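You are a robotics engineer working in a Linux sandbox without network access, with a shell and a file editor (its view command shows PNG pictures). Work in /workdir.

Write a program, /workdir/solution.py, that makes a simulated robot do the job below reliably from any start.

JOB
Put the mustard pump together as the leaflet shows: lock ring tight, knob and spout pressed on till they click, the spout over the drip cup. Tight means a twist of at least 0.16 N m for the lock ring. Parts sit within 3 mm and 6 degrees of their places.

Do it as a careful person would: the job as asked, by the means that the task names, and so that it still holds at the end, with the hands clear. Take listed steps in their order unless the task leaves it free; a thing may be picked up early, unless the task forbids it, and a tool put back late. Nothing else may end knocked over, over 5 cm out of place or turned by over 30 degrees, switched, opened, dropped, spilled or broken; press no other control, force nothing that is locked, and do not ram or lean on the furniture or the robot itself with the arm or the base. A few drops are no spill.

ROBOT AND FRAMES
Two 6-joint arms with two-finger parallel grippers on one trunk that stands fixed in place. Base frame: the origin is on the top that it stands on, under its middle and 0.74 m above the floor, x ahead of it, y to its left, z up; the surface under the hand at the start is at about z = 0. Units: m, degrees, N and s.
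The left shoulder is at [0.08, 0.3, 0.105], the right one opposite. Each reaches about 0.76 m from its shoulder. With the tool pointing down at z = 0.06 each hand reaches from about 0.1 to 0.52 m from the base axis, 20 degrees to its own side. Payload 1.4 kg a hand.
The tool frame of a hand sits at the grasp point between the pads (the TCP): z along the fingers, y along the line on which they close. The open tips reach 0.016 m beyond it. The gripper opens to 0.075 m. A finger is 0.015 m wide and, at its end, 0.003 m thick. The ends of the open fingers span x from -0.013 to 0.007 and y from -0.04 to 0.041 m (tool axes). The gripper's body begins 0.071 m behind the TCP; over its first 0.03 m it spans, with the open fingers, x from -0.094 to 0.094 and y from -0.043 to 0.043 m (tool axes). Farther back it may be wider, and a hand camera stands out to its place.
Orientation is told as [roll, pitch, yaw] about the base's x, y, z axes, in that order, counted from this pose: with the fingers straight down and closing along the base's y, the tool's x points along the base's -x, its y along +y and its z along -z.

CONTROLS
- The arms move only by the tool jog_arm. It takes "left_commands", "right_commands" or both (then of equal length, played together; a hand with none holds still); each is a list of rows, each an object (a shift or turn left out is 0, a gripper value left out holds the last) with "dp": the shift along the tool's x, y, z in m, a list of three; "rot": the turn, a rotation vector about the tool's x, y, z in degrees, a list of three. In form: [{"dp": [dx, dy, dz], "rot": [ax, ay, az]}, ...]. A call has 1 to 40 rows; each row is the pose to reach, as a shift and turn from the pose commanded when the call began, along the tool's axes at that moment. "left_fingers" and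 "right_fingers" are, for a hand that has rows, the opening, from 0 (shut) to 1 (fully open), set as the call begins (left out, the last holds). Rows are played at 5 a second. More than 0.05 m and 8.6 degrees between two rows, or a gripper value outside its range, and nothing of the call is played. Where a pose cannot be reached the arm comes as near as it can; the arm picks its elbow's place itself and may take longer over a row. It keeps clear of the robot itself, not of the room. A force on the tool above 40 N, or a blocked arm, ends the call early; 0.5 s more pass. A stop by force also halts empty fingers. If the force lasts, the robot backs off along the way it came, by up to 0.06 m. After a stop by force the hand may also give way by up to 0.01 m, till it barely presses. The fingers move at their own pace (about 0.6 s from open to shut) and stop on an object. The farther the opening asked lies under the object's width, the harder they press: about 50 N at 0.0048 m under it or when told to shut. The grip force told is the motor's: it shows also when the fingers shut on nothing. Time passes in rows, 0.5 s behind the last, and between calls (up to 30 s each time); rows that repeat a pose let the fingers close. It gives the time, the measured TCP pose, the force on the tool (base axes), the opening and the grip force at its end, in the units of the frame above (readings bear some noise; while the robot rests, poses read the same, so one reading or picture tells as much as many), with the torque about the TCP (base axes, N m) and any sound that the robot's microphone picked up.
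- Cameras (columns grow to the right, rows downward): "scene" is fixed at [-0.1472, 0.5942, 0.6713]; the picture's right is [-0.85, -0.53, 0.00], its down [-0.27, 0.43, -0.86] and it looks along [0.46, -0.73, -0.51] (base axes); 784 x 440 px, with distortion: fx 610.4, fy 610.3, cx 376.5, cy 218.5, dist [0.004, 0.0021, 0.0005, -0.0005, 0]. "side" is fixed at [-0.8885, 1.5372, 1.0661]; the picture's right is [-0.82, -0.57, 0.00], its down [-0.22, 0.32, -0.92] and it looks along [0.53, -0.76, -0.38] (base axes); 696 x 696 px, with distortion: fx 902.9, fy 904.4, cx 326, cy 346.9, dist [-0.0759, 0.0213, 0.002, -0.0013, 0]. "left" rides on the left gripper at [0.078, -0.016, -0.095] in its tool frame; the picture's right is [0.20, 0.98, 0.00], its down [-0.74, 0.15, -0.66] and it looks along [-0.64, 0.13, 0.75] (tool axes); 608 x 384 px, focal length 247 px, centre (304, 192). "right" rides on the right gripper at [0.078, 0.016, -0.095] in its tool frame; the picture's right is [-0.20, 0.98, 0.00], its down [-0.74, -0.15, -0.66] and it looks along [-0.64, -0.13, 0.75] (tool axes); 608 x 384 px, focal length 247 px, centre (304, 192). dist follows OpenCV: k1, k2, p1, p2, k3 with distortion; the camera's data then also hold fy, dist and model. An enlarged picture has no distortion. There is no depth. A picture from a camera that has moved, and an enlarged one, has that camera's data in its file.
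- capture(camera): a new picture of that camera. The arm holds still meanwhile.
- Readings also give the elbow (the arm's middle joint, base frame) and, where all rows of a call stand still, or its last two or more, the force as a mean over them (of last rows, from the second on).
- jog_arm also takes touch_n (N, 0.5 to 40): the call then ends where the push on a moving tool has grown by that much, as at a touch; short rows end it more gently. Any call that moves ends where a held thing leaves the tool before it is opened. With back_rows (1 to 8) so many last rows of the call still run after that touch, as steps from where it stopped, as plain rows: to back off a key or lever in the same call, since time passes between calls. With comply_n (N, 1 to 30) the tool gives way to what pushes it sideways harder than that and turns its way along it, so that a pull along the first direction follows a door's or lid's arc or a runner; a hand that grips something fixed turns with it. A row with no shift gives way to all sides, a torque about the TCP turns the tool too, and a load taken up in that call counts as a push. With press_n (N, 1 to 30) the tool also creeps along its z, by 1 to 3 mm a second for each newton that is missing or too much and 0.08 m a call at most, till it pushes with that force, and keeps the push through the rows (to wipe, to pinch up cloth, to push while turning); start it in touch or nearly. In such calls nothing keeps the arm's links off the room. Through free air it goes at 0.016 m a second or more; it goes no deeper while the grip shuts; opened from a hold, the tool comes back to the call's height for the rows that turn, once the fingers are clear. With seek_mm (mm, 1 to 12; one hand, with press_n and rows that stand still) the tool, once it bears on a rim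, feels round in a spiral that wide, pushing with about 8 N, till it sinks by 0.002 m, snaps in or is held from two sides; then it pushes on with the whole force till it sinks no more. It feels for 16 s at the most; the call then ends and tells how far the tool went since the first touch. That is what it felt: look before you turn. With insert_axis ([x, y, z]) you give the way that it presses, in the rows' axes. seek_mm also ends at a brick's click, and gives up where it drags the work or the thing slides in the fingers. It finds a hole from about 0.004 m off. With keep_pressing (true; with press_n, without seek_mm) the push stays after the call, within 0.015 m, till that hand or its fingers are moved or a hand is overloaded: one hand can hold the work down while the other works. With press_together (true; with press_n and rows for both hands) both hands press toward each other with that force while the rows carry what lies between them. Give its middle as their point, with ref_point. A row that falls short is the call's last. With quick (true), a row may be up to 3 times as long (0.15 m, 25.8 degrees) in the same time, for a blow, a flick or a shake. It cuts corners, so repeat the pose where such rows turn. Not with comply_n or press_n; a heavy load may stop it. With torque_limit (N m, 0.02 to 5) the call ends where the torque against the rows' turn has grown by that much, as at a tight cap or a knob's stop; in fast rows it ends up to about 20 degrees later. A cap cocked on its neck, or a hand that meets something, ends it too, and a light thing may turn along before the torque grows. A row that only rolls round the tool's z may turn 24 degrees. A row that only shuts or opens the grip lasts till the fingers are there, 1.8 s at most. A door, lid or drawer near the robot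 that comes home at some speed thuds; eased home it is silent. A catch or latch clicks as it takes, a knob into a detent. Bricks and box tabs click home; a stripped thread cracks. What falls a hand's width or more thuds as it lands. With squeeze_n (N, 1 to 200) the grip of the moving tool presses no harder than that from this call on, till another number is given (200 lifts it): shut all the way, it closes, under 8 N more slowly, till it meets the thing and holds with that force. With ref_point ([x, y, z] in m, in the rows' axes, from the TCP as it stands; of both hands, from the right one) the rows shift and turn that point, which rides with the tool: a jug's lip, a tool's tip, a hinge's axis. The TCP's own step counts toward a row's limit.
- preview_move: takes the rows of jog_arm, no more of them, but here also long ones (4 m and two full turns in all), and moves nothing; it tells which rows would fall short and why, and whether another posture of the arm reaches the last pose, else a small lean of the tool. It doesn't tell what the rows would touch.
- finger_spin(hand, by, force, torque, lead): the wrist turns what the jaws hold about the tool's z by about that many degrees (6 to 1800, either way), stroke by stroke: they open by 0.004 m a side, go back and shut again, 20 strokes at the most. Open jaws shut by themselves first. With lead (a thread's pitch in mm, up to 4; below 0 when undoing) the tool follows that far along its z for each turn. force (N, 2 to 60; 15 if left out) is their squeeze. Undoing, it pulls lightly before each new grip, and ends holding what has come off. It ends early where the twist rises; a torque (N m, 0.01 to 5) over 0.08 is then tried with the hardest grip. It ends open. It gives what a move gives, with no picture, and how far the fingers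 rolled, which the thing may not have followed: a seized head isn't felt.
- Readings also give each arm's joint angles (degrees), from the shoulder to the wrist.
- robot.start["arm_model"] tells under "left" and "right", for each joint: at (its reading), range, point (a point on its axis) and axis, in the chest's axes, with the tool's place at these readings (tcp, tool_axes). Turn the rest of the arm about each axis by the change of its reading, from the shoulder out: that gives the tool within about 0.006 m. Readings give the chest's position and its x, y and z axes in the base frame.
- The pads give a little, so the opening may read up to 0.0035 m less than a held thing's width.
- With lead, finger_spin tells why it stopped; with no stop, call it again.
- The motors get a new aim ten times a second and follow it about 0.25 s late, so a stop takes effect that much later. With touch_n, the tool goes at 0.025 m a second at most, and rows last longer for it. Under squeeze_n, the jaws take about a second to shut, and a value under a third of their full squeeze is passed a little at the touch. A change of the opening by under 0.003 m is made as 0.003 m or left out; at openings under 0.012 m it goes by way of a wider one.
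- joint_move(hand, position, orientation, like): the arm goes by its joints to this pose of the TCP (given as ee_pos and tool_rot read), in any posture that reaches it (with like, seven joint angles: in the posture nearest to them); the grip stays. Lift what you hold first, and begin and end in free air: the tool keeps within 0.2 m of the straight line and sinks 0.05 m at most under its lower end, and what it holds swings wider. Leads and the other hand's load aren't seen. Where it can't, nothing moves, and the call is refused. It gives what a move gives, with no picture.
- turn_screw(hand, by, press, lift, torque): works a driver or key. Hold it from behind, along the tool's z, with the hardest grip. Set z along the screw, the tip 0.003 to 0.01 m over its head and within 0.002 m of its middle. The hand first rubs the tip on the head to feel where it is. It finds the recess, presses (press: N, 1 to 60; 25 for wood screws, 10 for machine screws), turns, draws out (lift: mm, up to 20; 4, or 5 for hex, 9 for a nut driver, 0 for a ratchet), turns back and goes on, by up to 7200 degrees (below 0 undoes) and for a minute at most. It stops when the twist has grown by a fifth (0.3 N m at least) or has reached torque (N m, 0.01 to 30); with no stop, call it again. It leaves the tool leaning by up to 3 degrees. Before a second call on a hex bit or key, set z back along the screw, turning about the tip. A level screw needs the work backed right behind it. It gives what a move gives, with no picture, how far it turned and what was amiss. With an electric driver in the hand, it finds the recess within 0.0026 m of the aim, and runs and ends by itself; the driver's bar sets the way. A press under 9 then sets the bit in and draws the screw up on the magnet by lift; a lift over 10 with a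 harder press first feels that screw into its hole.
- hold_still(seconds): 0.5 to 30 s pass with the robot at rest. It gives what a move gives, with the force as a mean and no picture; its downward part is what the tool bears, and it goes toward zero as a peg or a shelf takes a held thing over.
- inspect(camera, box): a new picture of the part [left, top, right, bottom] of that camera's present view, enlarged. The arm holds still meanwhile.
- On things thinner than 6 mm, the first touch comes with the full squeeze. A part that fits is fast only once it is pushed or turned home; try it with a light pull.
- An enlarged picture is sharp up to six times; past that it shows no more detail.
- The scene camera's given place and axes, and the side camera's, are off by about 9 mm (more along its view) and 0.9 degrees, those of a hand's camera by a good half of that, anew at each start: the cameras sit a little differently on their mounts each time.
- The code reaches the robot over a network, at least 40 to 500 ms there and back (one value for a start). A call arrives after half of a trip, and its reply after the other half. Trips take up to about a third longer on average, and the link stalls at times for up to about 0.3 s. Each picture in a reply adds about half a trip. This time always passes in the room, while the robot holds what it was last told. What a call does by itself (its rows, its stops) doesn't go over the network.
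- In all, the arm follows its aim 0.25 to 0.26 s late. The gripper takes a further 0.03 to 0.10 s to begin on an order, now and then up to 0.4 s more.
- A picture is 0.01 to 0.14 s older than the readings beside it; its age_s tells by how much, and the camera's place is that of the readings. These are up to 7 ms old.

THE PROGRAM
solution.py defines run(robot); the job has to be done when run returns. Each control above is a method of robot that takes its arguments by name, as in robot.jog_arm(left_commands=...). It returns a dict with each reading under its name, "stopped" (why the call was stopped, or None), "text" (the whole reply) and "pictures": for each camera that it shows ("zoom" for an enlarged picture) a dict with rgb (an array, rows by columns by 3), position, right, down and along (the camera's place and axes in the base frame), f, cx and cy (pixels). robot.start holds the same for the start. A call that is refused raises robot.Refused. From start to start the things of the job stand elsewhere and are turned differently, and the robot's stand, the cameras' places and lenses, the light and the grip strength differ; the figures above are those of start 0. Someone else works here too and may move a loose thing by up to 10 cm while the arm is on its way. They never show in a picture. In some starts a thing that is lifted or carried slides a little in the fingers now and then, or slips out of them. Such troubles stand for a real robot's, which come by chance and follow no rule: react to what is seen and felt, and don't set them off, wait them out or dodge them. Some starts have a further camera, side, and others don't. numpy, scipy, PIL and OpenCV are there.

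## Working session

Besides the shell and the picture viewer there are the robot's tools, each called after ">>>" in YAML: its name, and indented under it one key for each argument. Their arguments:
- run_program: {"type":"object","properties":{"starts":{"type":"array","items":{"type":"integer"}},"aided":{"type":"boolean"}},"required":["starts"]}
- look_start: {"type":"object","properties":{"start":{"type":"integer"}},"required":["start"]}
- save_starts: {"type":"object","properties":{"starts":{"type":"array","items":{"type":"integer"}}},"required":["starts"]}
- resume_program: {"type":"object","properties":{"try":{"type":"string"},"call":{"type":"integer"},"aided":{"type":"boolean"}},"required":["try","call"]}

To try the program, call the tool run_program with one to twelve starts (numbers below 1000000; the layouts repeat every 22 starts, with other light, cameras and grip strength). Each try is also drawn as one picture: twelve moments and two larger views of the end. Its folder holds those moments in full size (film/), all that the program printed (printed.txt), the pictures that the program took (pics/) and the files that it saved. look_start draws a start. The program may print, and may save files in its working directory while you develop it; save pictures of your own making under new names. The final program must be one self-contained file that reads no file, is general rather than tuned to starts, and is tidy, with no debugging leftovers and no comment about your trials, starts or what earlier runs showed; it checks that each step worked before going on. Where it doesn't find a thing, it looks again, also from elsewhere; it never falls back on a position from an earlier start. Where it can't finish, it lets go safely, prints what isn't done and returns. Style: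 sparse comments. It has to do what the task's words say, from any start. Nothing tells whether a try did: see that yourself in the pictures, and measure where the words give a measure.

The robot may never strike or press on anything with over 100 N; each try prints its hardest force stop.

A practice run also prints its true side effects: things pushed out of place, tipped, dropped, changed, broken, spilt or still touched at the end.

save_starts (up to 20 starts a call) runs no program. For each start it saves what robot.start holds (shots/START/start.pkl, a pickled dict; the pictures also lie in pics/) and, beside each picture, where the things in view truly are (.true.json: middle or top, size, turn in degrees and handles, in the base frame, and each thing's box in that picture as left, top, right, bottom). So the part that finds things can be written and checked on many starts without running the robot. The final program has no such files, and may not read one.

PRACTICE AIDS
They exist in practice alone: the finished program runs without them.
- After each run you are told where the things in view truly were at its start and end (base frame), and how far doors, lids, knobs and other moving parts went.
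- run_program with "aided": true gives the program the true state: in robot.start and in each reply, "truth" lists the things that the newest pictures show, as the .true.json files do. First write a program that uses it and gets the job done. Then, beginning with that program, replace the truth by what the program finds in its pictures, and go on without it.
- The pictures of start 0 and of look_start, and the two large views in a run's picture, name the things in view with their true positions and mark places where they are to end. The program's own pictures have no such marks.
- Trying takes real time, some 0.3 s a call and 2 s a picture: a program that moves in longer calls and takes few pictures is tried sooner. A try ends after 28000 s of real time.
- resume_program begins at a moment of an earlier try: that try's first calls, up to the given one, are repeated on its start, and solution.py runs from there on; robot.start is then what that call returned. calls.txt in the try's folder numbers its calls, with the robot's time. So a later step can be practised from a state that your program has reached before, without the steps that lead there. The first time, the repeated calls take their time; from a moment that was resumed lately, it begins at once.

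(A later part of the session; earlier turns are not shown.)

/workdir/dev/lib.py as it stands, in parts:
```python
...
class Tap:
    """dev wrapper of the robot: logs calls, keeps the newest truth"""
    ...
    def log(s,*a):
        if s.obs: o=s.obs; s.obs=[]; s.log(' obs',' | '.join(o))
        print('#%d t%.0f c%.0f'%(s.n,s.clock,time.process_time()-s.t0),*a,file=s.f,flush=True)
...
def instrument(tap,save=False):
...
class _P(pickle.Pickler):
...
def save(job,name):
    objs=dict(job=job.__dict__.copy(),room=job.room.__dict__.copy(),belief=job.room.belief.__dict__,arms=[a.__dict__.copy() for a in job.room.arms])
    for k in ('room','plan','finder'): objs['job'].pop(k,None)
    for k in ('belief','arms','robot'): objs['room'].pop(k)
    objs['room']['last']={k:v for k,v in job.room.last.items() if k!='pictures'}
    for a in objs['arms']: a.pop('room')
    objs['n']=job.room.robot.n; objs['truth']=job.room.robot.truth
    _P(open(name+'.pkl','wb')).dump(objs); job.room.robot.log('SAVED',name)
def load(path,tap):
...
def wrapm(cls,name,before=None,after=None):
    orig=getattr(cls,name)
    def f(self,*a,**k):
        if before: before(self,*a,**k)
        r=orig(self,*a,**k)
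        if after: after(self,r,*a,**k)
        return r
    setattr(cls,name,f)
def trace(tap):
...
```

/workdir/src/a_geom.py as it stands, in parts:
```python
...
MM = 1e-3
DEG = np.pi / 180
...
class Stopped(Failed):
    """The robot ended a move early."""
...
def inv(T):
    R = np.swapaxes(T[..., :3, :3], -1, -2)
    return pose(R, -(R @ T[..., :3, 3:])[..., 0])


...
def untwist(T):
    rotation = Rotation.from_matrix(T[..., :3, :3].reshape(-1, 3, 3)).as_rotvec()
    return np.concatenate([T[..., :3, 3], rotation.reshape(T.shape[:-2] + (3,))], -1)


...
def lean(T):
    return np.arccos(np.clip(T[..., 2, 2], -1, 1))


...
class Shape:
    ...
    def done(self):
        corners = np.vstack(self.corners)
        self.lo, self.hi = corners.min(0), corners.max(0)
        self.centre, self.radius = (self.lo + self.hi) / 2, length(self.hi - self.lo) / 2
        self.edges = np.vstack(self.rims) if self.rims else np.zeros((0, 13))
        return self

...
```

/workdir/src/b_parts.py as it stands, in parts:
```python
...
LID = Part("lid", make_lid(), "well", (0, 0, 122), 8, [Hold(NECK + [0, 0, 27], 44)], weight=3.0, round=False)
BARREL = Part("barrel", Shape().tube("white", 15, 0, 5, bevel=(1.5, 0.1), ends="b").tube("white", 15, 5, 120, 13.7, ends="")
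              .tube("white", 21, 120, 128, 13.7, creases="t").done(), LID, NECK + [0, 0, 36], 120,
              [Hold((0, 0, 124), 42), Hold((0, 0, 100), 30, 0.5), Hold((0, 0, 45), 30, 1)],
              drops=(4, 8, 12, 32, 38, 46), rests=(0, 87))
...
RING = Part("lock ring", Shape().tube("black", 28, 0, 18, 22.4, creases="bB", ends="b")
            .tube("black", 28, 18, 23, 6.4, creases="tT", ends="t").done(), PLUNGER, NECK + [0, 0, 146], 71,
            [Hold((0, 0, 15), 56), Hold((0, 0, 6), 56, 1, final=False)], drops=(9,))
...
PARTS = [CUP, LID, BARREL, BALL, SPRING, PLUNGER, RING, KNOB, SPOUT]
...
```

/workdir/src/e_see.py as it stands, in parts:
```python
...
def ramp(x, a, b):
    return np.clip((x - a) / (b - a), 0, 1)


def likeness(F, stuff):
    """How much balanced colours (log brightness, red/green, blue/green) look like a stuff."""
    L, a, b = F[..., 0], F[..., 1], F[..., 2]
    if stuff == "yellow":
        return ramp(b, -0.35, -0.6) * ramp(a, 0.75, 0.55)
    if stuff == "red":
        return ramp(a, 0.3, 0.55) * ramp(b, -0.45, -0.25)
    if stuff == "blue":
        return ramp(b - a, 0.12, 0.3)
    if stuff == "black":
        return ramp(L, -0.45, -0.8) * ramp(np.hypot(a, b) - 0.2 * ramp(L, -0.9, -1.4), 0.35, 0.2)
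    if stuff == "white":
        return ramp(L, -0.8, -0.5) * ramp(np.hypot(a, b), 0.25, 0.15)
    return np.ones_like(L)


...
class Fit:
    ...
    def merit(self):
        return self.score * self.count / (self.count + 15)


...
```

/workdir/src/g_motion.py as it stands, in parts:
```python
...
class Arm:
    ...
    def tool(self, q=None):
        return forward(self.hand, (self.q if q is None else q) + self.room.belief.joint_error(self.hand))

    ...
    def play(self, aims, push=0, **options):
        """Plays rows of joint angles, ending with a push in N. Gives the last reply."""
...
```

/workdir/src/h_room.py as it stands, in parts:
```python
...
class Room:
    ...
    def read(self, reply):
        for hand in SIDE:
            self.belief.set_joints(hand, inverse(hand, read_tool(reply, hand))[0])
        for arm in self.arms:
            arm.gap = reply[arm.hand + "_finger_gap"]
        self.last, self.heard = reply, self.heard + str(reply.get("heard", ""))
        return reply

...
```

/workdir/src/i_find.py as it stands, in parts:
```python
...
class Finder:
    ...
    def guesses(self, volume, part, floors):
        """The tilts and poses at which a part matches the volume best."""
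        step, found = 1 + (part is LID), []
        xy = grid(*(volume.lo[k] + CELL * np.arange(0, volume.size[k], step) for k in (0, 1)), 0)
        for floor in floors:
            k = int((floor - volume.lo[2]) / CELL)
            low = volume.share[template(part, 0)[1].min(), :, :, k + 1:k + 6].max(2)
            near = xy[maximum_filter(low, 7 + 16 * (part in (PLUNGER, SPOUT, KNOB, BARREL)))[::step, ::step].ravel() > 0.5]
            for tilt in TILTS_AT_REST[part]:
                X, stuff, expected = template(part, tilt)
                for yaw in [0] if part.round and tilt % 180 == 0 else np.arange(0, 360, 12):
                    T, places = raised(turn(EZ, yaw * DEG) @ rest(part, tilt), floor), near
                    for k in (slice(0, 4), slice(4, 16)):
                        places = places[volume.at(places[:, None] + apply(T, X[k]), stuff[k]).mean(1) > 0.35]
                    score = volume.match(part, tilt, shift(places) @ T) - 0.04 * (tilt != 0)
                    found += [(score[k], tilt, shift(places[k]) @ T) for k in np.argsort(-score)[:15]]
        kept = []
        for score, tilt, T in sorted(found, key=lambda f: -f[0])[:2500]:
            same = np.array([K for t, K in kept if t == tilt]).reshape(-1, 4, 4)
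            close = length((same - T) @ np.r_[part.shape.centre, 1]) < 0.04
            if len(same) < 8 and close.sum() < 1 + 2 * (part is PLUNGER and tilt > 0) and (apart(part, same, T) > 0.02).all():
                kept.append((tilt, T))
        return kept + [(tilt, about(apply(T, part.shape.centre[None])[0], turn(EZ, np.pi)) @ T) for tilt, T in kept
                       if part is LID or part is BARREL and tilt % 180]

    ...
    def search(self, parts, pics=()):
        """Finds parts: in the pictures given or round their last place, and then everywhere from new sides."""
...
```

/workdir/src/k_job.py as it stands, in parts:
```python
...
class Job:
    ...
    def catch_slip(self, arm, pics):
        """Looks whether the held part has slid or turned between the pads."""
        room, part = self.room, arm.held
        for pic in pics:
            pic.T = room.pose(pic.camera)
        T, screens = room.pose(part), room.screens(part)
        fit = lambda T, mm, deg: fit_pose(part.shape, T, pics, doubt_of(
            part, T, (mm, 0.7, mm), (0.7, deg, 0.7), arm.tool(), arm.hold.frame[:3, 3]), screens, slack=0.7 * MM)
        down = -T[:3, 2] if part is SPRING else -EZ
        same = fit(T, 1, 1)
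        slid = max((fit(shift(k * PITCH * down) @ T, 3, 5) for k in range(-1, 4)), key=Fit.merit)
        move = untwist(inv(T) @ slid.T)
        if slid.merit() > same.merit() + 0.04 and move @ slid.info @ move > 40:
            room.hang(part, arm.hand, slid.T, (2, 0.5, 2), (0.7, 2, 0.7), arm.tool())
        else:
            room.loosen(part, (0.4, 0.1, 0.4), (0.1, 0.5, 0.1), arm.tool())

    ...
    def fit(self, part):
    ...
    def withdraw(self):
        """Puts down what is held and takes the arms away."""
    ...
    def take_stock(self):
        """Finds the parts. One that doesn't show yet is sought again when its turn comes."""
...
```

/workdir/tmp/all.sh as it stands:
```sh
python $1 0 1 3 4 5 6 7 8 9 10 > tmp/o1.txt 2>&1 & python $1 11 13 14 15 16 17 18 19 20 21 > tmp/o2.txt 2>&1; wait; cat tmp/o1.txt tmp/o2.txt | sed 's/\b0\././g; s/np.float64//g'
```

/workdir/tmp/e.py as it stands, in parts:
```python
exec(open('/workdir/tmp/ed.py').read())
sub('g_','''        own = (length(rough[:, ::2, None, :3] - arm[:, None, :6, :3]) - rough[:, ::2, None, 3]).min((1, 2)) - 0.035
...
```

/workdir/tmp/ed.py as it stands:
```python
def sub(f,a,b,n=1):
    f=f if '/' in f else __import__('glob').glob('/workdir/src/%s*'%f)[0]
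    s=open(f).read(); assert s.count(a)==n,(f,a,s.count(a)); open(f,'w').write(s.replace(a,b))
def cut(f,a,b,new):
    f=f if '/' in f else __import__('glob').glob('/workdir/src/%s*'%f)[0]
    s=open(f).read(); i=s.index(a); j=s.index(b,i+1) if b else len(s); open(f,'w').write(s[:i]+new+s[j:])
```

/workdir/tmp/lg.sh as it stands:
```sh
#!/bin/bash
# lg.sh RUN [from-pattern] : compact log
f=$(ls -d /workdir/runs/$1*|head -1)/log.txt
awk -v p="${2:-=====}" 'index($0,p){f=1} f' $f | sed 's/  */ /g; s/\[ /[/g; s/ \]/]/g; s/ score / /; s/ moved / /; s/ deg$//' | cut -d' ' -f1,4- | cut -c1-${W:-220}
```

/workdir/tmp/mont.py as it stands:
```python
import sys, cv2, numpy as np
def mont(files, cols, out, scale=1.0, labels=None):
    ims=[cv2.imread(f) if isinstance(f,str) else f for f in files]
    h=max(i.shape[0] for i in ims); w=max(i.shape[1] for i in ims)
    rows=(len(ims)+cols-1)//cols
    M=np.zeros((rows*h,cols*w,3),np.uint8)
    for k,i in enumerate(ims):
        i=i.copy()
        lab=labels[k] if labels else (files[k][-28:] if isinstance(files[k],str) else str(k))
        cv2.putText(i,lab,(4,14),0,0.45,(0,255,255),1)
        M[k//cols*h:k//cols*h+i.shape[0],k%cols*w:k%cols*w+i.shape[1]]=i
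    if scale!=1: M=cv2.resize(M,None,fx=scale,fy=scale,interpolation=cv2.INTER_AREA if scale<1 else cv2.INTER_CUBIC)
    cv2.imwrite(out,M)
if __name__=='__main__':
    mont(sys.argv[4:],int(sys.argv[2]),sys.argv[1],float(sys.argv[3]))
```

```bash
cd /workdir && W=200 tmp/lg.sh 050_start171 | awk '{n=substr($1,2)+0} (n>=145&&n<=262)' | cut -c1-190
```

```text
#145 obs l:well 0.64/285 0.5 | r:lid 0.65/240 0.1 | l:lid 0.76/266 0.8
#145 lower aside 0.3 h 14.2 end 0.0
#146 glide r z 166.9 [0.54 -0.15 -0.09] F [2.8, 1.4, -0.5] T [0.0, 0.0, 0.01]
#147 glide r z 161.9 [0.14 -0.64 3.55] F [3.8, 1.2, 1.7] T [-0.02, 0.09, -0.05]
#147 lowered True aside 1.0 h -0.6
#149 grip r 54.9 0.0
#150 glide r z 211.8 [1.48 0.4 1.52] F [0.7, -0.5, 0.8] T [-0.02, 0.04, 0.01]
#153 obs l:well 0.62/251 0.3 | s:well 0.72/211 0.5 | r:lid 0.59/307 1.2 | l:lid 0.69/326 1.0 | s:lid 0.58/328 0.5
#153 SITS True aside 0.7 h -0.6
#153 DONE lid [-0.5 -0.3 121.4] yaw 0.1 lean 0.4 None
#153 SAVED s_lid
#153 ===== barrel
#153 GRASP barrel right 0 tilt 22 [223.6 65.1 14.8] yaw -113.0 lean 87.4
#154 travel r [98 40 69 75 111 -54] [-0.69 1.15 1.73]
#158 obs r:arrel 0.94/127 7.0 | s:arrel 0.90/100 1.5
#158 settle r [-1.06 -0.89 -4.65] off [0. -0.3 0.2 -0.4 0.1 -0.] dq [0.1 0.2 0.4 -0.4 0. 0.1] q [98. 40. 74. 70. 111. -54.] [-1.1, 5.0, -0.9]
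#160 obs r:arrel 0.89/127 1.5
#160 REACH arm can: row 4 (row 4: the arm would meet the robot's body; short by 0.006 m and 0.0 degrees)
#160 TROUBLE Stopped the right arm was stopped: out of reach None
#165 grip r 58.0 0.0
#166 glide r z 81.1 [0.72 -0.66 -2.76] F [0.2, -1.4, -1.4] T [0.05, 0.0, -0.01]
#167 obs r:arrel 0.93/127 1.7
#167 GRASP barrel right 0 tilt 23 [221.8 65.2 15.4] yaw -113.0 lean 86.8
#168 travel r [99 24 90 56 110 -55] [0.69 -1.04 -1.1]
#172 obs r:arrel 0.90/126 2.0 | s:arrel 0.94/100 0.7
#172 settle r [-0.77 0.76 3.74] off [0. -0. 0. -0.3 0.1 -0.]
#175 obs r:arrel 0.83/126 1.0
#175 settle r [-0.22 -0.86 -1.37] off [-0.1 0.1 -0.3 -0. -0. 0.]
#178 obs r:arrel 0.78/126 0.5
#178 settle r [0.13 -0.89 -1.23] off [-0.1 -0.1 -0.3 -0.1 -0.1 0.1]
#181 obs r:arrel 0.74/126 0.4
#181 settle r [0.62 -0.31 -1.11] off [0. -0.2 -0.4 -0.1 -0.1 0.2]
#183 obs r:arrel 0.75/127 0.7
#183 grip r 40.6 52.5
#184 glide r z 76.4 [0.84 1.37 -2.66] F [0.4, 0.1, -1.7] T [-0.03, -0.01, -0.03]
#185 obs r:arrel 0.78/101 1.2
#185 SAVED s_held185
#185 ONWARD place 2.7
#187 travel r [25 -28 112 21 93 3] [-3.88 -2.4 1.89]
#188 travel l [44 16 70 44 64 -37] [2.09 -1.66 -5.6]
#194 obs l:lid 0.75/324 5.1 | s:lid 0.97!/9 0.7 | r:arrel 0.49/99 0.7 | l:arrel 0.67/168 3.3
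#194 settle r [0.3 0.37 0.78] off [0. -0.1 -0.1 -0.7 0. 0.]
#196 obs l:lid 0.76/297 0.7
#196 SLIP [0.46 0.47 8.28] 0.57/99 0.69/107 ev 170
#199 obs r:arrel 0.61/107 0.4 | l:arrel 0.40!/160 1.8
#199 settle r [0.19 -0.19 1.55] off [0. -0. 0. -0.5 -0.1 0.1]
#201 obs l:lid 0.76/303 0.5 | r:arrel 0.58/107 0.3 | l:arrel 0.42!/159 3.0
#201 lower aside 0.1 h 127.5 end 8.0
#202 glide r z 275.8 [0.62 -0.76 13.2] F [-1.1, -0.2, 3.2] T [-0.08, 0.13, 0.01]
#204 glide r z 264.9 [1.14 0.06 1.76] F [1.4, 1.5, 1.5] T [-0.05, 0.03, -0.01]
#205 glide r z 250.8 [1.29 -0.38 2.14] F [0.8, 1.2, 1.6] T [-0.09, 0.05, -0.08]
#206 glide r z 237.0 [1.65 -0.52 1.11] F [1.6, 1.0, 2.0] T [-0.04, 0.05, -0.03]
#207 glide r z 222.2 [1.17 0.22 2.74] F [-0.4, 0.4, -0.1] T [-0.01, 0.0, 0.03]
#208 glide r z 209.0 [1.83 0.07 0.96] F [-0.1, 2.2, -1.5] T [0.01, -0.08, -0.08]
#209 glide r z 194.1 [1.07 1.21 1.21] F [1.6, -0.4, -1.4] T [-0.02, -0.03, 0.05]
#210 glide r z 179.4 [1.72 0.24 1.95] F [0.6, 0.2, -0.7] T [-0.03, -0.01, -0.01]
#211 glide r z 170.8 [2.47 1.24 7.29] F [0.3, 0.1, 0.5] T [0.0, 0.01, 0.01]
#213 glide r z 170.8 [3.18 1.05 7.29] F [0.6, -0.4, 0.4] T [0.0, 0.0, 0.05]
#215 glide r z 160.2 [3.68 1.63 16.94] F [-3.0, -1.1, 1.6] T [-0.11, 0.0, -0.03]
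#216 lowered False aside 12.5 h 15.2
#216 TROUBLE Failed the barrel does not go in None
#219 glide r z 294.0 [0.06 -0.33 -4.38] F [-0.7, -2.0, -3.4] T [0.03, -0.02, 0.04]
#219 ONWARD place 4.4
#220 travel r [25 -28 115 19 93 3] [0.46 -0.04 -5.21]
#221 travel l [71 7 76 49 120 4] [1.68 -4.33 4.18]
#224 obs l:well 0.98!/15 1.3 | l:lid 0.75/314 4.3 | s:well 0.56!/15 0.8 | s:lid 0.66/223 0.7
#224 SLIP [-8.81 -4.33 -1.17] 0.58/107 0.67/104 ev 80
#227 obs r:arrel 0.57/104 0.3 | l:arrel 0.64/153 6.6 | s:arrel 0.78/166 3.2
#227 settle r [-0.45 0.53 -3.88] off [0.1 -0.1 -0.4 -0.7 0.2 0.] dq [-0.1 0. 0.3 0. -0.3 -0.] q [24. -30. 122. 11. 93. 4.] [-0.4, -0.6, -3.1]
#231 obs l:well 0.96!/14 1.6 | l:lid 0.74/293 0.6 | r:arrel 0.45/102 0.6 | l:arrel 0.71/138 1.9
#231 settle r [0.08 0.06 0.49] off [-0. -0.1 -0.4 -0.5 -0.1 0.]
#233 obs l:well 0.96!/14 1.4 | l:lid 0.75/294 0.9 | r:arrel 0.43!/103 0.4 | l:arrel 0.77/138 2.2
#233 lower aside 0.7 h 124.7 end 32.0
#234 glide r z 279.4 [0.39 -0.29 6.06] F [-0.4, -0.5, 0.1] T [-0.01, -0.02, -0.02]
#236 glide r z 263.8 [0.41 -0.73 2.02] F [0.8, -1.8, 0.2] T [-0.03, 0.05, 0.06]
#237 glide r z 249.9 [0.02 -0.36 3.65] F [1.4, 0.1, 0.4] T [0.01, 0.02, 0.01]
#238 glide r z 237.6 [0.86 -0.17 0.54] F [-0.2, -0.1, 1.4] T [-0.05, 0.07, 0.0]
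#239 glide r z 222.1 [-0.01 -0.31 0.57] F [-0.5, -1.7, -1.3] T [-0.02, 0.04, 0.02]
#240 glide r z 206.7 [0.74 -0.22 0.55] F [1.2, 0.9, -1.4] T [0.01, -0.05, 0.01]
#241 glide r z 198.4 [1.12 0.78 0.34] F [-0.1, 0.1, -0.1] T [-0.06, -0.05, 0.01]
#241 lowered True aside 1.4 h 32.3
#243 grip r 52.8 0.1
#244 glide r z 209.4 [1.57 -0.4 6.18] F [0.0, -1.1, -1.0] T [0.03, -0.02, 0.0]
#247 obs r:lid 0.72/121 1.6 | l:well 0.97!/17 1.7 | l:lid 0.74/270 0.6 | s:well 0.66/70 1.8 | s:lid 0.79/205 1.1 | r:arrel 0.70/33 0.2 | l:arrel 0.88/94 0.3 | s:arrel 0.78/106 0.2
#247 SITS True aside 1.2 h 0.0
#247 DONE barrel [18.9 0.1 35.6] yaw 129.9 lean 0.4 None
#247 SAVED s_barrel
#247 ===== ball
#247 GRASP ball right 0 tilt 30 [296.0 -269.9 21.6] yaw -89.4 lean 0.0
#248 travel r [14 -32 139 46 101 23] [2.36 2.2 1.89]
#252 obs r:well 0.47/181 2.9 | r:board 0.72/144 1.1 | r:well 0.45/154 0.6 | r:ball 0.98/76 2.6 | s:ball 0.66/88 1.5
#252 settle r [0.43 -0.58 -0.23] off [-0. 0.2 -0.5 0. 0.2 0.]
#254 obs r:ball 0.96/79 1.2
#254 settle r [0.6 -0.39 -0.06] off [-0.1 0.1 -0.4 0.1 0.2 0.]
#256 obs r:ball 0.98/76 0.9
#256 grip r 15.1 16.2
#257 grip r 25.1 0.0
#259 settle r [-0.11 -0.32 -0.31] off [0. -0. -0.4 0.2 0.2 0.1]
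#260 grip r 12.7 17.2
#261 glide r z 86.1 [0.23 -0.38 0.49] F [0.4, 0.0, -0.2] T [-0.03, 0.0, 0.0]
#262 obs r:ball 0.96/37 0.9
#262 SAVED s_held262
#262 ONWARD place 1.4
```

```bash
cd /workdir/runs/050_start171 && ls o19*barrel* o20*barrel* o22*barrel* o23*barrel*; python3 ../../tmp/mont.py /workdir/tmp/m.jpg 3 0.8 o185_r_barrel.jpg o191_r_barrel.jpg o191_l_barrel.jpg o201_r_barrel.jpg o201_l_barrel.jpg o233_r_barrel.jpg o233_l_barrel.jpg 2>&1 | tail -1
```

```text
o191_l_barrel.jpg
o191_r_barrel.jpg
o196_l_barrel.jpg
o196_r_barrel.jpg
o201_l_barrel.jpg
o201_r_barrel.jpg
o224_l_barrel.jpg
o224_r_barrel.jpg
o224_s_barrel.jpg
o229_l_barrel.jpg
o229_r_barrel.jpg
o233_l_barrel.jpg
o233_r_barrel.jpg
```

View /workdir/tmp/m.jpg

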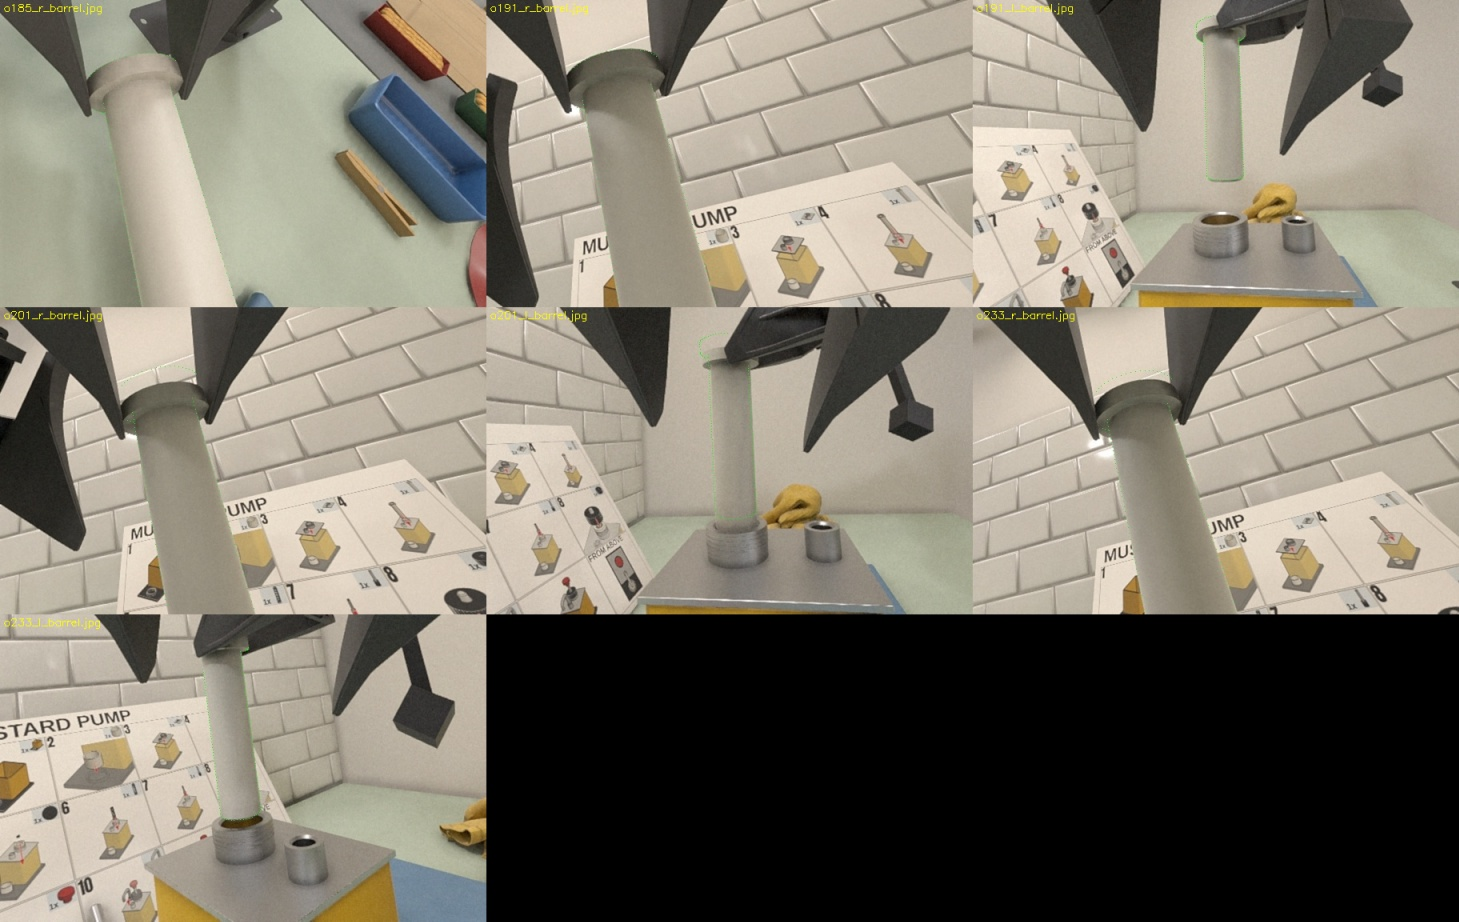

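```bash
cd /workdir && cat > tmp/r2.py <<'E'
exec(open('/workdir/dev/lib.py').read())
job=load('/workdir/runs/050_start171/s_held185.pkl',None)
g=job.room.greys['right camera']
im=cv2.imread('/workdir/runs/050_start171/o201_r_barrel.jpg')[...,::-1].astype(float)
im=255*(im/255)**(1/.8)
for nm,(x,y) in dict(flange=(205,103),flange2=(170,118),tube=(210,200),tubeL=(185,180),finger=(110,60),finger2=(280,50),wall=(400,100)).items():
    c=np.log(im[y-2:y+3,x-2:x+3].mean((0,1))+10); print(nm,np.array([c.mean(),c[0]-c[1],c[2]-c[1]])-g)
E
python3 tmp/r2.py; cd runs/049_start142; python3 ../../tmp/mont.py /workdir/tmp/m.jpg 3 0.8 o288_r_lockring.jpg o291_r_lockring.jpg o313_r_lockring.jpg o316_r_lockring.jpg o337_r_lockring.jpg o340_r_lockring.jpg | tail -1;  W=150 ../../tmp/lg.sh 049_start142 | awk '{n=substr($1,2)+0} (n>=330&&n<=346)'
```

```text
flange [-0.91 -0.05 -0.07]
flange2 [-1.07 -0.04 -0.06]
tube [-0.45 -0.03 -0.03]
tubeL [-0.54 -0.03 -0.02]
finger [-1.59 -0.07  0.  ]
finger2 [-1.37 -0.02  0.  ]
wall [-0.31  0.    0.  ]
#332 obs r:well 0.84/33 2.4 | r:board 0.83/87 0.5 | r:well 0.83/33 0.1
#332 travel r [-55 7 76 80 85 108] [0.69 -0.48 3.]
#334 obs r:well 0.98/22 2.0 | r:board 0.77/112 0.3 | r:well 0.98/22 0.0
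#334 CLOSER lock ring True
#334 FOUND [('ring', [245, -524, 21], 21)]
#334 GRASP lock ring right 0 tilt 15 [244.9 -519.6 10.4] yaw -22.9 lean 20.9
#335 travel r [-57 0 114 49 81 12] [-0.5 0.13 -1.9]
#339 obs r:board 1.00/58 4.0 | r: ring 0.84/136 0.5
#339 settle r [-1.3 -0.32 -0.39] off [0. 0. -0.3 0. -0. -0.1]
#341 obs r: ring 0.87/136 0.5
#341 settle r [-0.47 0.13 0.22] off [0. 0.1 -0.3 -0. -0. -0.1]
#343 obs r: ring 0.88/135 0.6
#343 grip r 55.1 55.9
#344 glide r z 74.8 [-0.07 -0.48 1.38] F [0.5, -0.3, -0.3] T [0.04, 0.02, -0.04]
#345 obs r: ring 0.90/103 0.3
#345 SAVED s_held345
#345 ONWARD place 0.8
#346 travel r [18 -7 77 76 88 3] [1.15 0.42 1.58]
```

View /workdir/tmp/m.jpg

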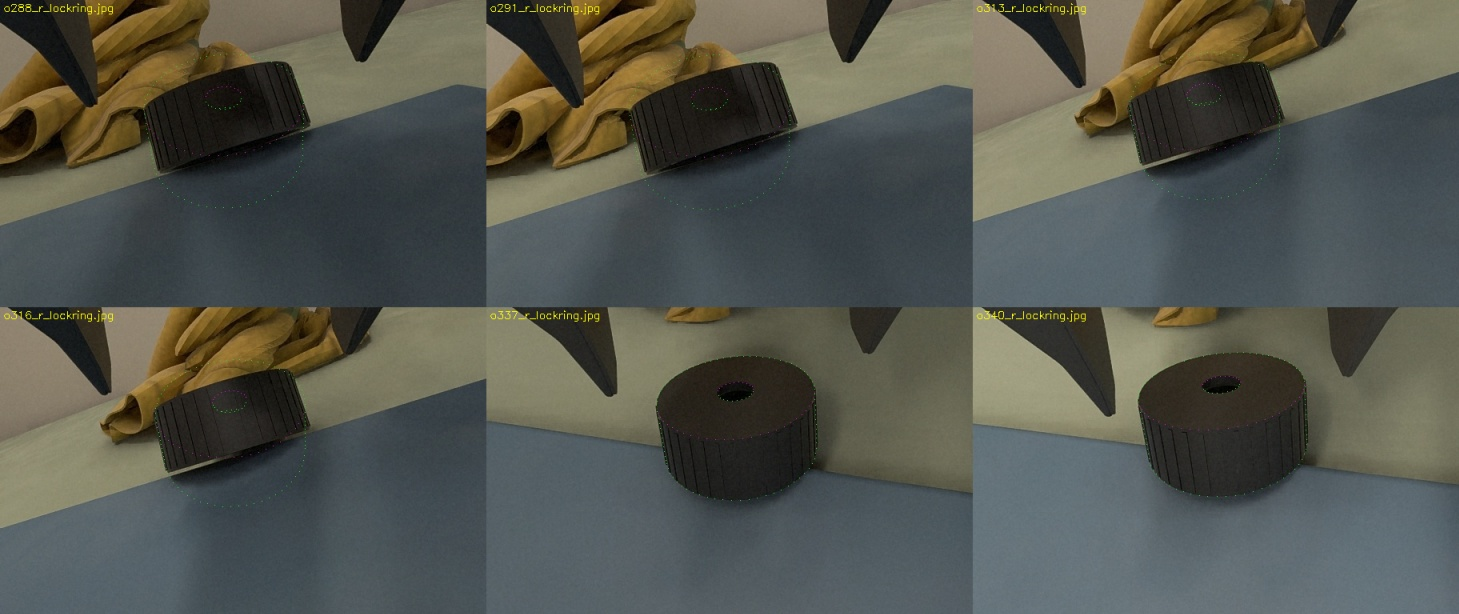

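```bash
cd /workdir && cat > tmp/e1.py <<'E'
exec(open('/workdir/tmp/ed.py').read())
sub('e_','return ramp(L, -0.8, -0.5) * ramp(np.hypot(a, b), 0.25, 0.15)','return ramp(L, -1.3, -0.8) * ramp(np.hypot(a, b), 0.25, 0.15)')
sub('i_','if part is LID or part is BARREL and tilt % 180]','if part is LID or part is BARREL and tilt % 180 or 0 < tilt < 30]')
sub('k_','''        move = untwist(inv(T) @ slid.T)
        if slid.merit() > same.merit() + 0.04 and move @ slid.info @ move > 40:
''','''        move, rise = untwist(inv(T) @ slid.T), (slid.T - T)[2] @ arm.hold.frame[:, 3]
        if slid.merit() > same.merit() + 0.04 + 0.12 * ramp(rise, 3 * MM, 7 * MM) and move @ slid.info @ move > 40:
''')
E
python3 tmp/e1.py && cat > solution.py <<'E'
exec(open('/workdir/dev/lib.py').read())
def run(robot):
    tap=Tap(robot); instrument(tap,True); trace(tap); job=load('/workdir/runs/049_start142/s_plunger.pkl',tap)
    def after(s,r,v,p,pics): tap.log('CAND',[(round(a,2),t,round(lean(f.T)/DEG),round(np.arctan2(f.T[1,2],f.T[0,2])/DEG),round(f.merit(),2)) for a,t,f in r])
    wrapm(Finder,'candidates',after=after)
    for k in range(3):
        job.finder.search([RING])
    job.withdraw()
E
grep -n "SLIP" runs/04[4-9]*/log.txt runs/050*/log.txt | sed 's/runs.//; s/.log.txt//' | cut -c1-120
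```

```text
044_start13:100:#115 t280 c40  SLIP [-0.99 -0.58  8.04] 0.73/172 0.82/167 ev 1250
044_start13:107:#120 t293 c41  SLIP [ 2.    0.24 -7.63] 0.72/165 0.89/174 ev 1344
044_start13:350:#407 t895 c72  SLIP [-2.13 -6.06 -6.83] 0.43/103 0.81/109 ev 448
044_start15:78:#88 t253 c37  SLIP [1.19 3.02 3.3 ] 0.39/255 0.47/251 ev 40
044_start18:355:#424 t975 c70  SLIP [ 0.88 -4.3   2.34] 0.63/151 0.69/153 ev 228
044_start19:110:#130 t302 c45  SLIP [ 2.27 -0.25 -1.83] 0.48/247 0.53/246 ev 71
045_start19:380:#449 t899 c92  SLIP [ 1.86  1.6  -0.08] 0.33/171 0.52/171 ev 604
045_start21:386:#459 t1165 c107  SLIP [-0.36 -1.52  5.41] 0.74/143 0.87/151 ev 42
047_start112:47:#61 t168 c35  SLIP [-0.47  0.78 -1.1 ] 0.82/91 0.89/83 ev 61
047_start112:54:#67 t186 c36  SLIP [-0.43  0.25  1.64] 0.87/83 0.92/105 ev 103
047_start112:121:#139 t308 c46  SLIP [1.43 0.21 6.45] 0.56/98 0.73/105 ev 110
047_start122:180:#217 t540 c64  SLIP [-5.57 -0.67  1.54] 0.47/243 0.52/244 ev 63
047_start122:235:#280 t670 c78  SLIP [ 2.68 -4.59  8.83] 0.53/97 0.62/104 ev 81
049_start141:154:#182 t437 c57  SLIP [-4.75  1.1  -3.84] 0.33/253 0.48/266 ev 155
049_start142:100:#111 t271 c44  SLIP [ 0.02  0.43 -7.11] 0.60/113 0.82/113 ev 118
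049_start142:105:#114 t278 c45  SLIP [-0.35  0.68  1.27] 0.71/115 0.90/125 ev 53
050_start156:147:#173 t430 c46  SLIP [-1.15  0.09  3.85] 0.63/93 0.74/96 ev 68
050_start156:277:#300 t667 c65  SLIP [-0.6  -0.11 -0.99] 0.80/106 0.93/106 ev 217
050_start171:156:#196 t471 c53  SLIP [0.46 0.47 8.28] 0.57/99 0.69/107 ev 170
050_start171:179:#224 t558 c54  SLIP [-8.81 -4.33 -1.17] 0.58/107 0.67/104 ev 80
050_start175:210:#248 t576 c56  SLIP [ -0.52   0.12 -14.7 ] 0.39/85 0.96/100 ev 2138
```

>>> resume_program:
  try: "049_start142"
  call: 284

```text
start 142: the program ran to its end; ended at 728 s after 57 calls; force stops 0; side effects: none; picture: runs/051_start142/film.png
truly, at the start (base frame, m): drip cup middle [0.403, -0.399, 0.028], turned -108.0 degrees; pump lid middle [0.38, 0.051, 0.029], turned -85.0 degrees; pump barrel middle [0.088, -0.065, 0.018], turned -84.0 degrees; valve ball middle [0.24, -0.32, 0.03], turned 90.0 degrees; pump spring middle [0.34, -0.08, 0.057], turned -90.0 degrees; pump plunger middle [0.459, -0.566, 0.01], turned -6.0 degrees; lock ring middle [0.268, -0.514, 0.021], turned 149.0 degrees; pump knob middle [0.467, -0.334, 0.028], turned 104.0 degrees; pump spout middle [0.333, -0.325, 0.021], turned 103.0 degrees; red napkin middle [0.431, 0.276, 0.018], its own corners [[0.449, 0.269, 0.008], [0.483, 0.195, 0.01], [0.409, 0.161, 0.001], [0.329, 0.378, 0.001]], 33% lying open; mustard well middle [0.29, -0.205, 0.077], turned -90.0 degrees; blue drying board middle [0.325, -0.205, 0.019], turned -90.0 degrees; blue peg tin middle [0.22, 0.34, 0.015], turned -90.0 degrees; pump leaflet middle [0.61, -0.205, 0.133], turned -90.0 degrees; clothes peg middle [0.21, 0.245, 0.006], turned -90.0 degrees; green fry carton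 middle [0.32, 0.54, 0.012], turned -90.0 degrees
truly, at the end (base frame, m): drip cup middle [0.22, -0.205, 0.04], turned 121.0 degrees; pump lid middle [0.325, -0.206, 0.151], turned -90.0 degrees; pump barrel middle [0.342, -0.206, 0.112], turned -119.0 degrees; valve ball middle [0.342, -0.206, 0.061], turned -108.0 degrees; pump spring middle [0.342, -0.205, 0.104], turned -87.0 degrees; pump plunger middle [0.343, -0.206, 0.189], turned -160.0 degrees; lock ring middle [0.268, -0.514, 0.021], turned 149.0 degrees; pump knob middle [0.467, -0.334, 0.028], turned 104.0 degrees; pump spout middle [0.333, -0.325, 0.021], turned 103.0 degrees; yellow t-shirt middle [0.291, -0.682, 0.032], its own corners (two of the hem, then the upper outer ends) [[0.295, -0.761, 0.001], [0.287, -0.689, 0.001], [0.389, -0.633, 0.001], [0.214, -0.737, 0.001]], the middle of its top edge [0.313, -0.598, 0.005], 21% lying open; green fry carton middle [0.32, 0.54, 0.012], turned -90.0 degrees; pizza box left lid wing middle [0.343, 0.735, 0.002], turned to 0.0 degrees (shut 90.0, open 0.0); pizza box lid flap middle [0.235, 0.625, 0.002], turned to 0.0 degrees (shut 90.0, open 0.0); pizza box lid middle [0.235, 0.738, 0.002], turned to 0.0 degrees (shut 90.0, open 0.0); red fry carton middle [0.16, 0.54, 0.012], turned -90.0 degrees; blue peg tin middle [0.22, 0.34, 0.015], turned -90.0 degrees
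truly, parts that move: pizza box lid flap turns from 90 (shut) to 0 (open) degrees: 0 at the start, 0 to 0 on the way, 0 at the end; pizza box lid turns from 90 (shut) to 0 (open) degrees: 0 at the start, 0 to 0 on the way, 0 at the end; pizza box left lid wing turns from 90 (shut) to 0 (open) degrees: 0 at the start, 0 to 0 on the way, 0 at the end
```

```bash
cd /workdir && grep -E "CAND|FOUND|CLOSER" runs/051_start142/log.txt | sed 's/np.float64//g' | cut -c1-330
```

```text
#293 t626 c3 CAND [((1.71), 18, 21, -90, (0.86)), ((1.34), 18, 23, 140, (0.57)), ((1.19), 0, 0, -172, (0.53)), ((1.1), 180, 179, 151, (0.42)), ((0.9), 90, 89, -95, (0.42))]
#302 t642 c5 CAND [((1.6), 18, 21, -92, (0.84)), ((1.29), 18, 16, 99, (0.58)), ((1.24), 0, 1, -24, (0.56)), ((1.07), 90, 90, -102, (0.44))]
#302 t642 c5 CLOSER lock ring True
#302 t642 c5 FOUND [('ring', [245, -524, 20], 21)]
#310 t664 c8 CAND [((1.64), 18, 21, -90, (0.88)), ((1.28), 18, 23, 98, (0.57)), ((1.12), 0, 1, -133, (0.51)), ((1.09), 180, 179, -106, (0.42)), ((0.86), 90, 90, -96, (0.34))]
#319 t680 c10 CAND [((1.56), 18, 20, -94, (0.84)), ((1.28), 90, 90, -88, (0.51)), ((1.24), 0, 1, 107, (0.58)), ((1.23), 18, 22, 104, (0.58))]
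#319 t680 c10 CLOSER lock ring True
#319 t680 c10 FOUND [('ring', [246, -524, 19], 20)]
#327 t701 c13 CAND [((1.6), 18, 21, -91, (0.82)), ((1.28), 18, 23, 100, (0.59)), ((1.23), 0, 1, -25, (0.58)), ((1.12), 180, 180, -106, (0.45)), ((0.9), 90, 90, -104, (0.41))]
#336 t717 c15 CAND [((1.68), 18, 21, -92, (0.92)), ((1.36), 18, 25, 70, (0.66)), ((1.26), 0, 0, 174, (0.6)), ((1.04), 90, 90, -114, (0.45))]
#336 t717 c15 CLOSER lock ring True
#336 t717 c15 FOUND [('ring', [245, -524, 21], 21)]
```

```bash
cd /workdir && cat > dev/drop.py <<'E'
def inject(tap,chance=1.0,seed=0,rows=(2,11)):
    rng=np.random.default_rng(seed); done=set(); orig=Arm.follow
    def follow(self,qs,dwell=2,**o):
        p=self.held
        if p is not None and p not in done and sys._getframe(1).f_code.co_name in('travel',) :
            done.add(p)
            if rng.random()<chance:
                r=min(int(rng.integers(*rows)),len(qs)-1)
                orig(self,qs[:r],0); tap.log('INJECT',p.name,r,len(qs),(self.tool()[:3,3]*1e3).round())
                self.play([qs[r]],fingers=min(self.gap+0.006,0.075)); self.play([qs[r]]*3,fingers=0)
                self.aim,self.adrift=self.q,True
                raise Stopped('injected drop')
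        return orig(self,qs,dwell,**o)
    Arm.follow=follow
def droprun(robot,**k):
    tap=Tap(robot); inject(tap,seed=int(abs(robot.start['left_ee_pos'][0])*1e5),**k); instrument(tap,True); trace(tap); job=Job(tap)
    try:
        job.take_stock(); save(job,'s_found')
        for part in PARTS: job.fit(part)
    except (Failed,robot.Refused) as e: print('Gave up:',e); tap.log('GAVE UP',e)
    job.withdraw(); tap.log('END',[p.name for p in PARTS if p not in job.seated]); print('left',[p.name for p in PARTS if p not in job.seated])
E
cat > solution.py <<'E'
exec(open('/workdir/dev/lib.py').read())
exec(open('/workdir/dev/drop.py').read())
def run(robot): droprun(robot)
E
```

```text
(no output)
```

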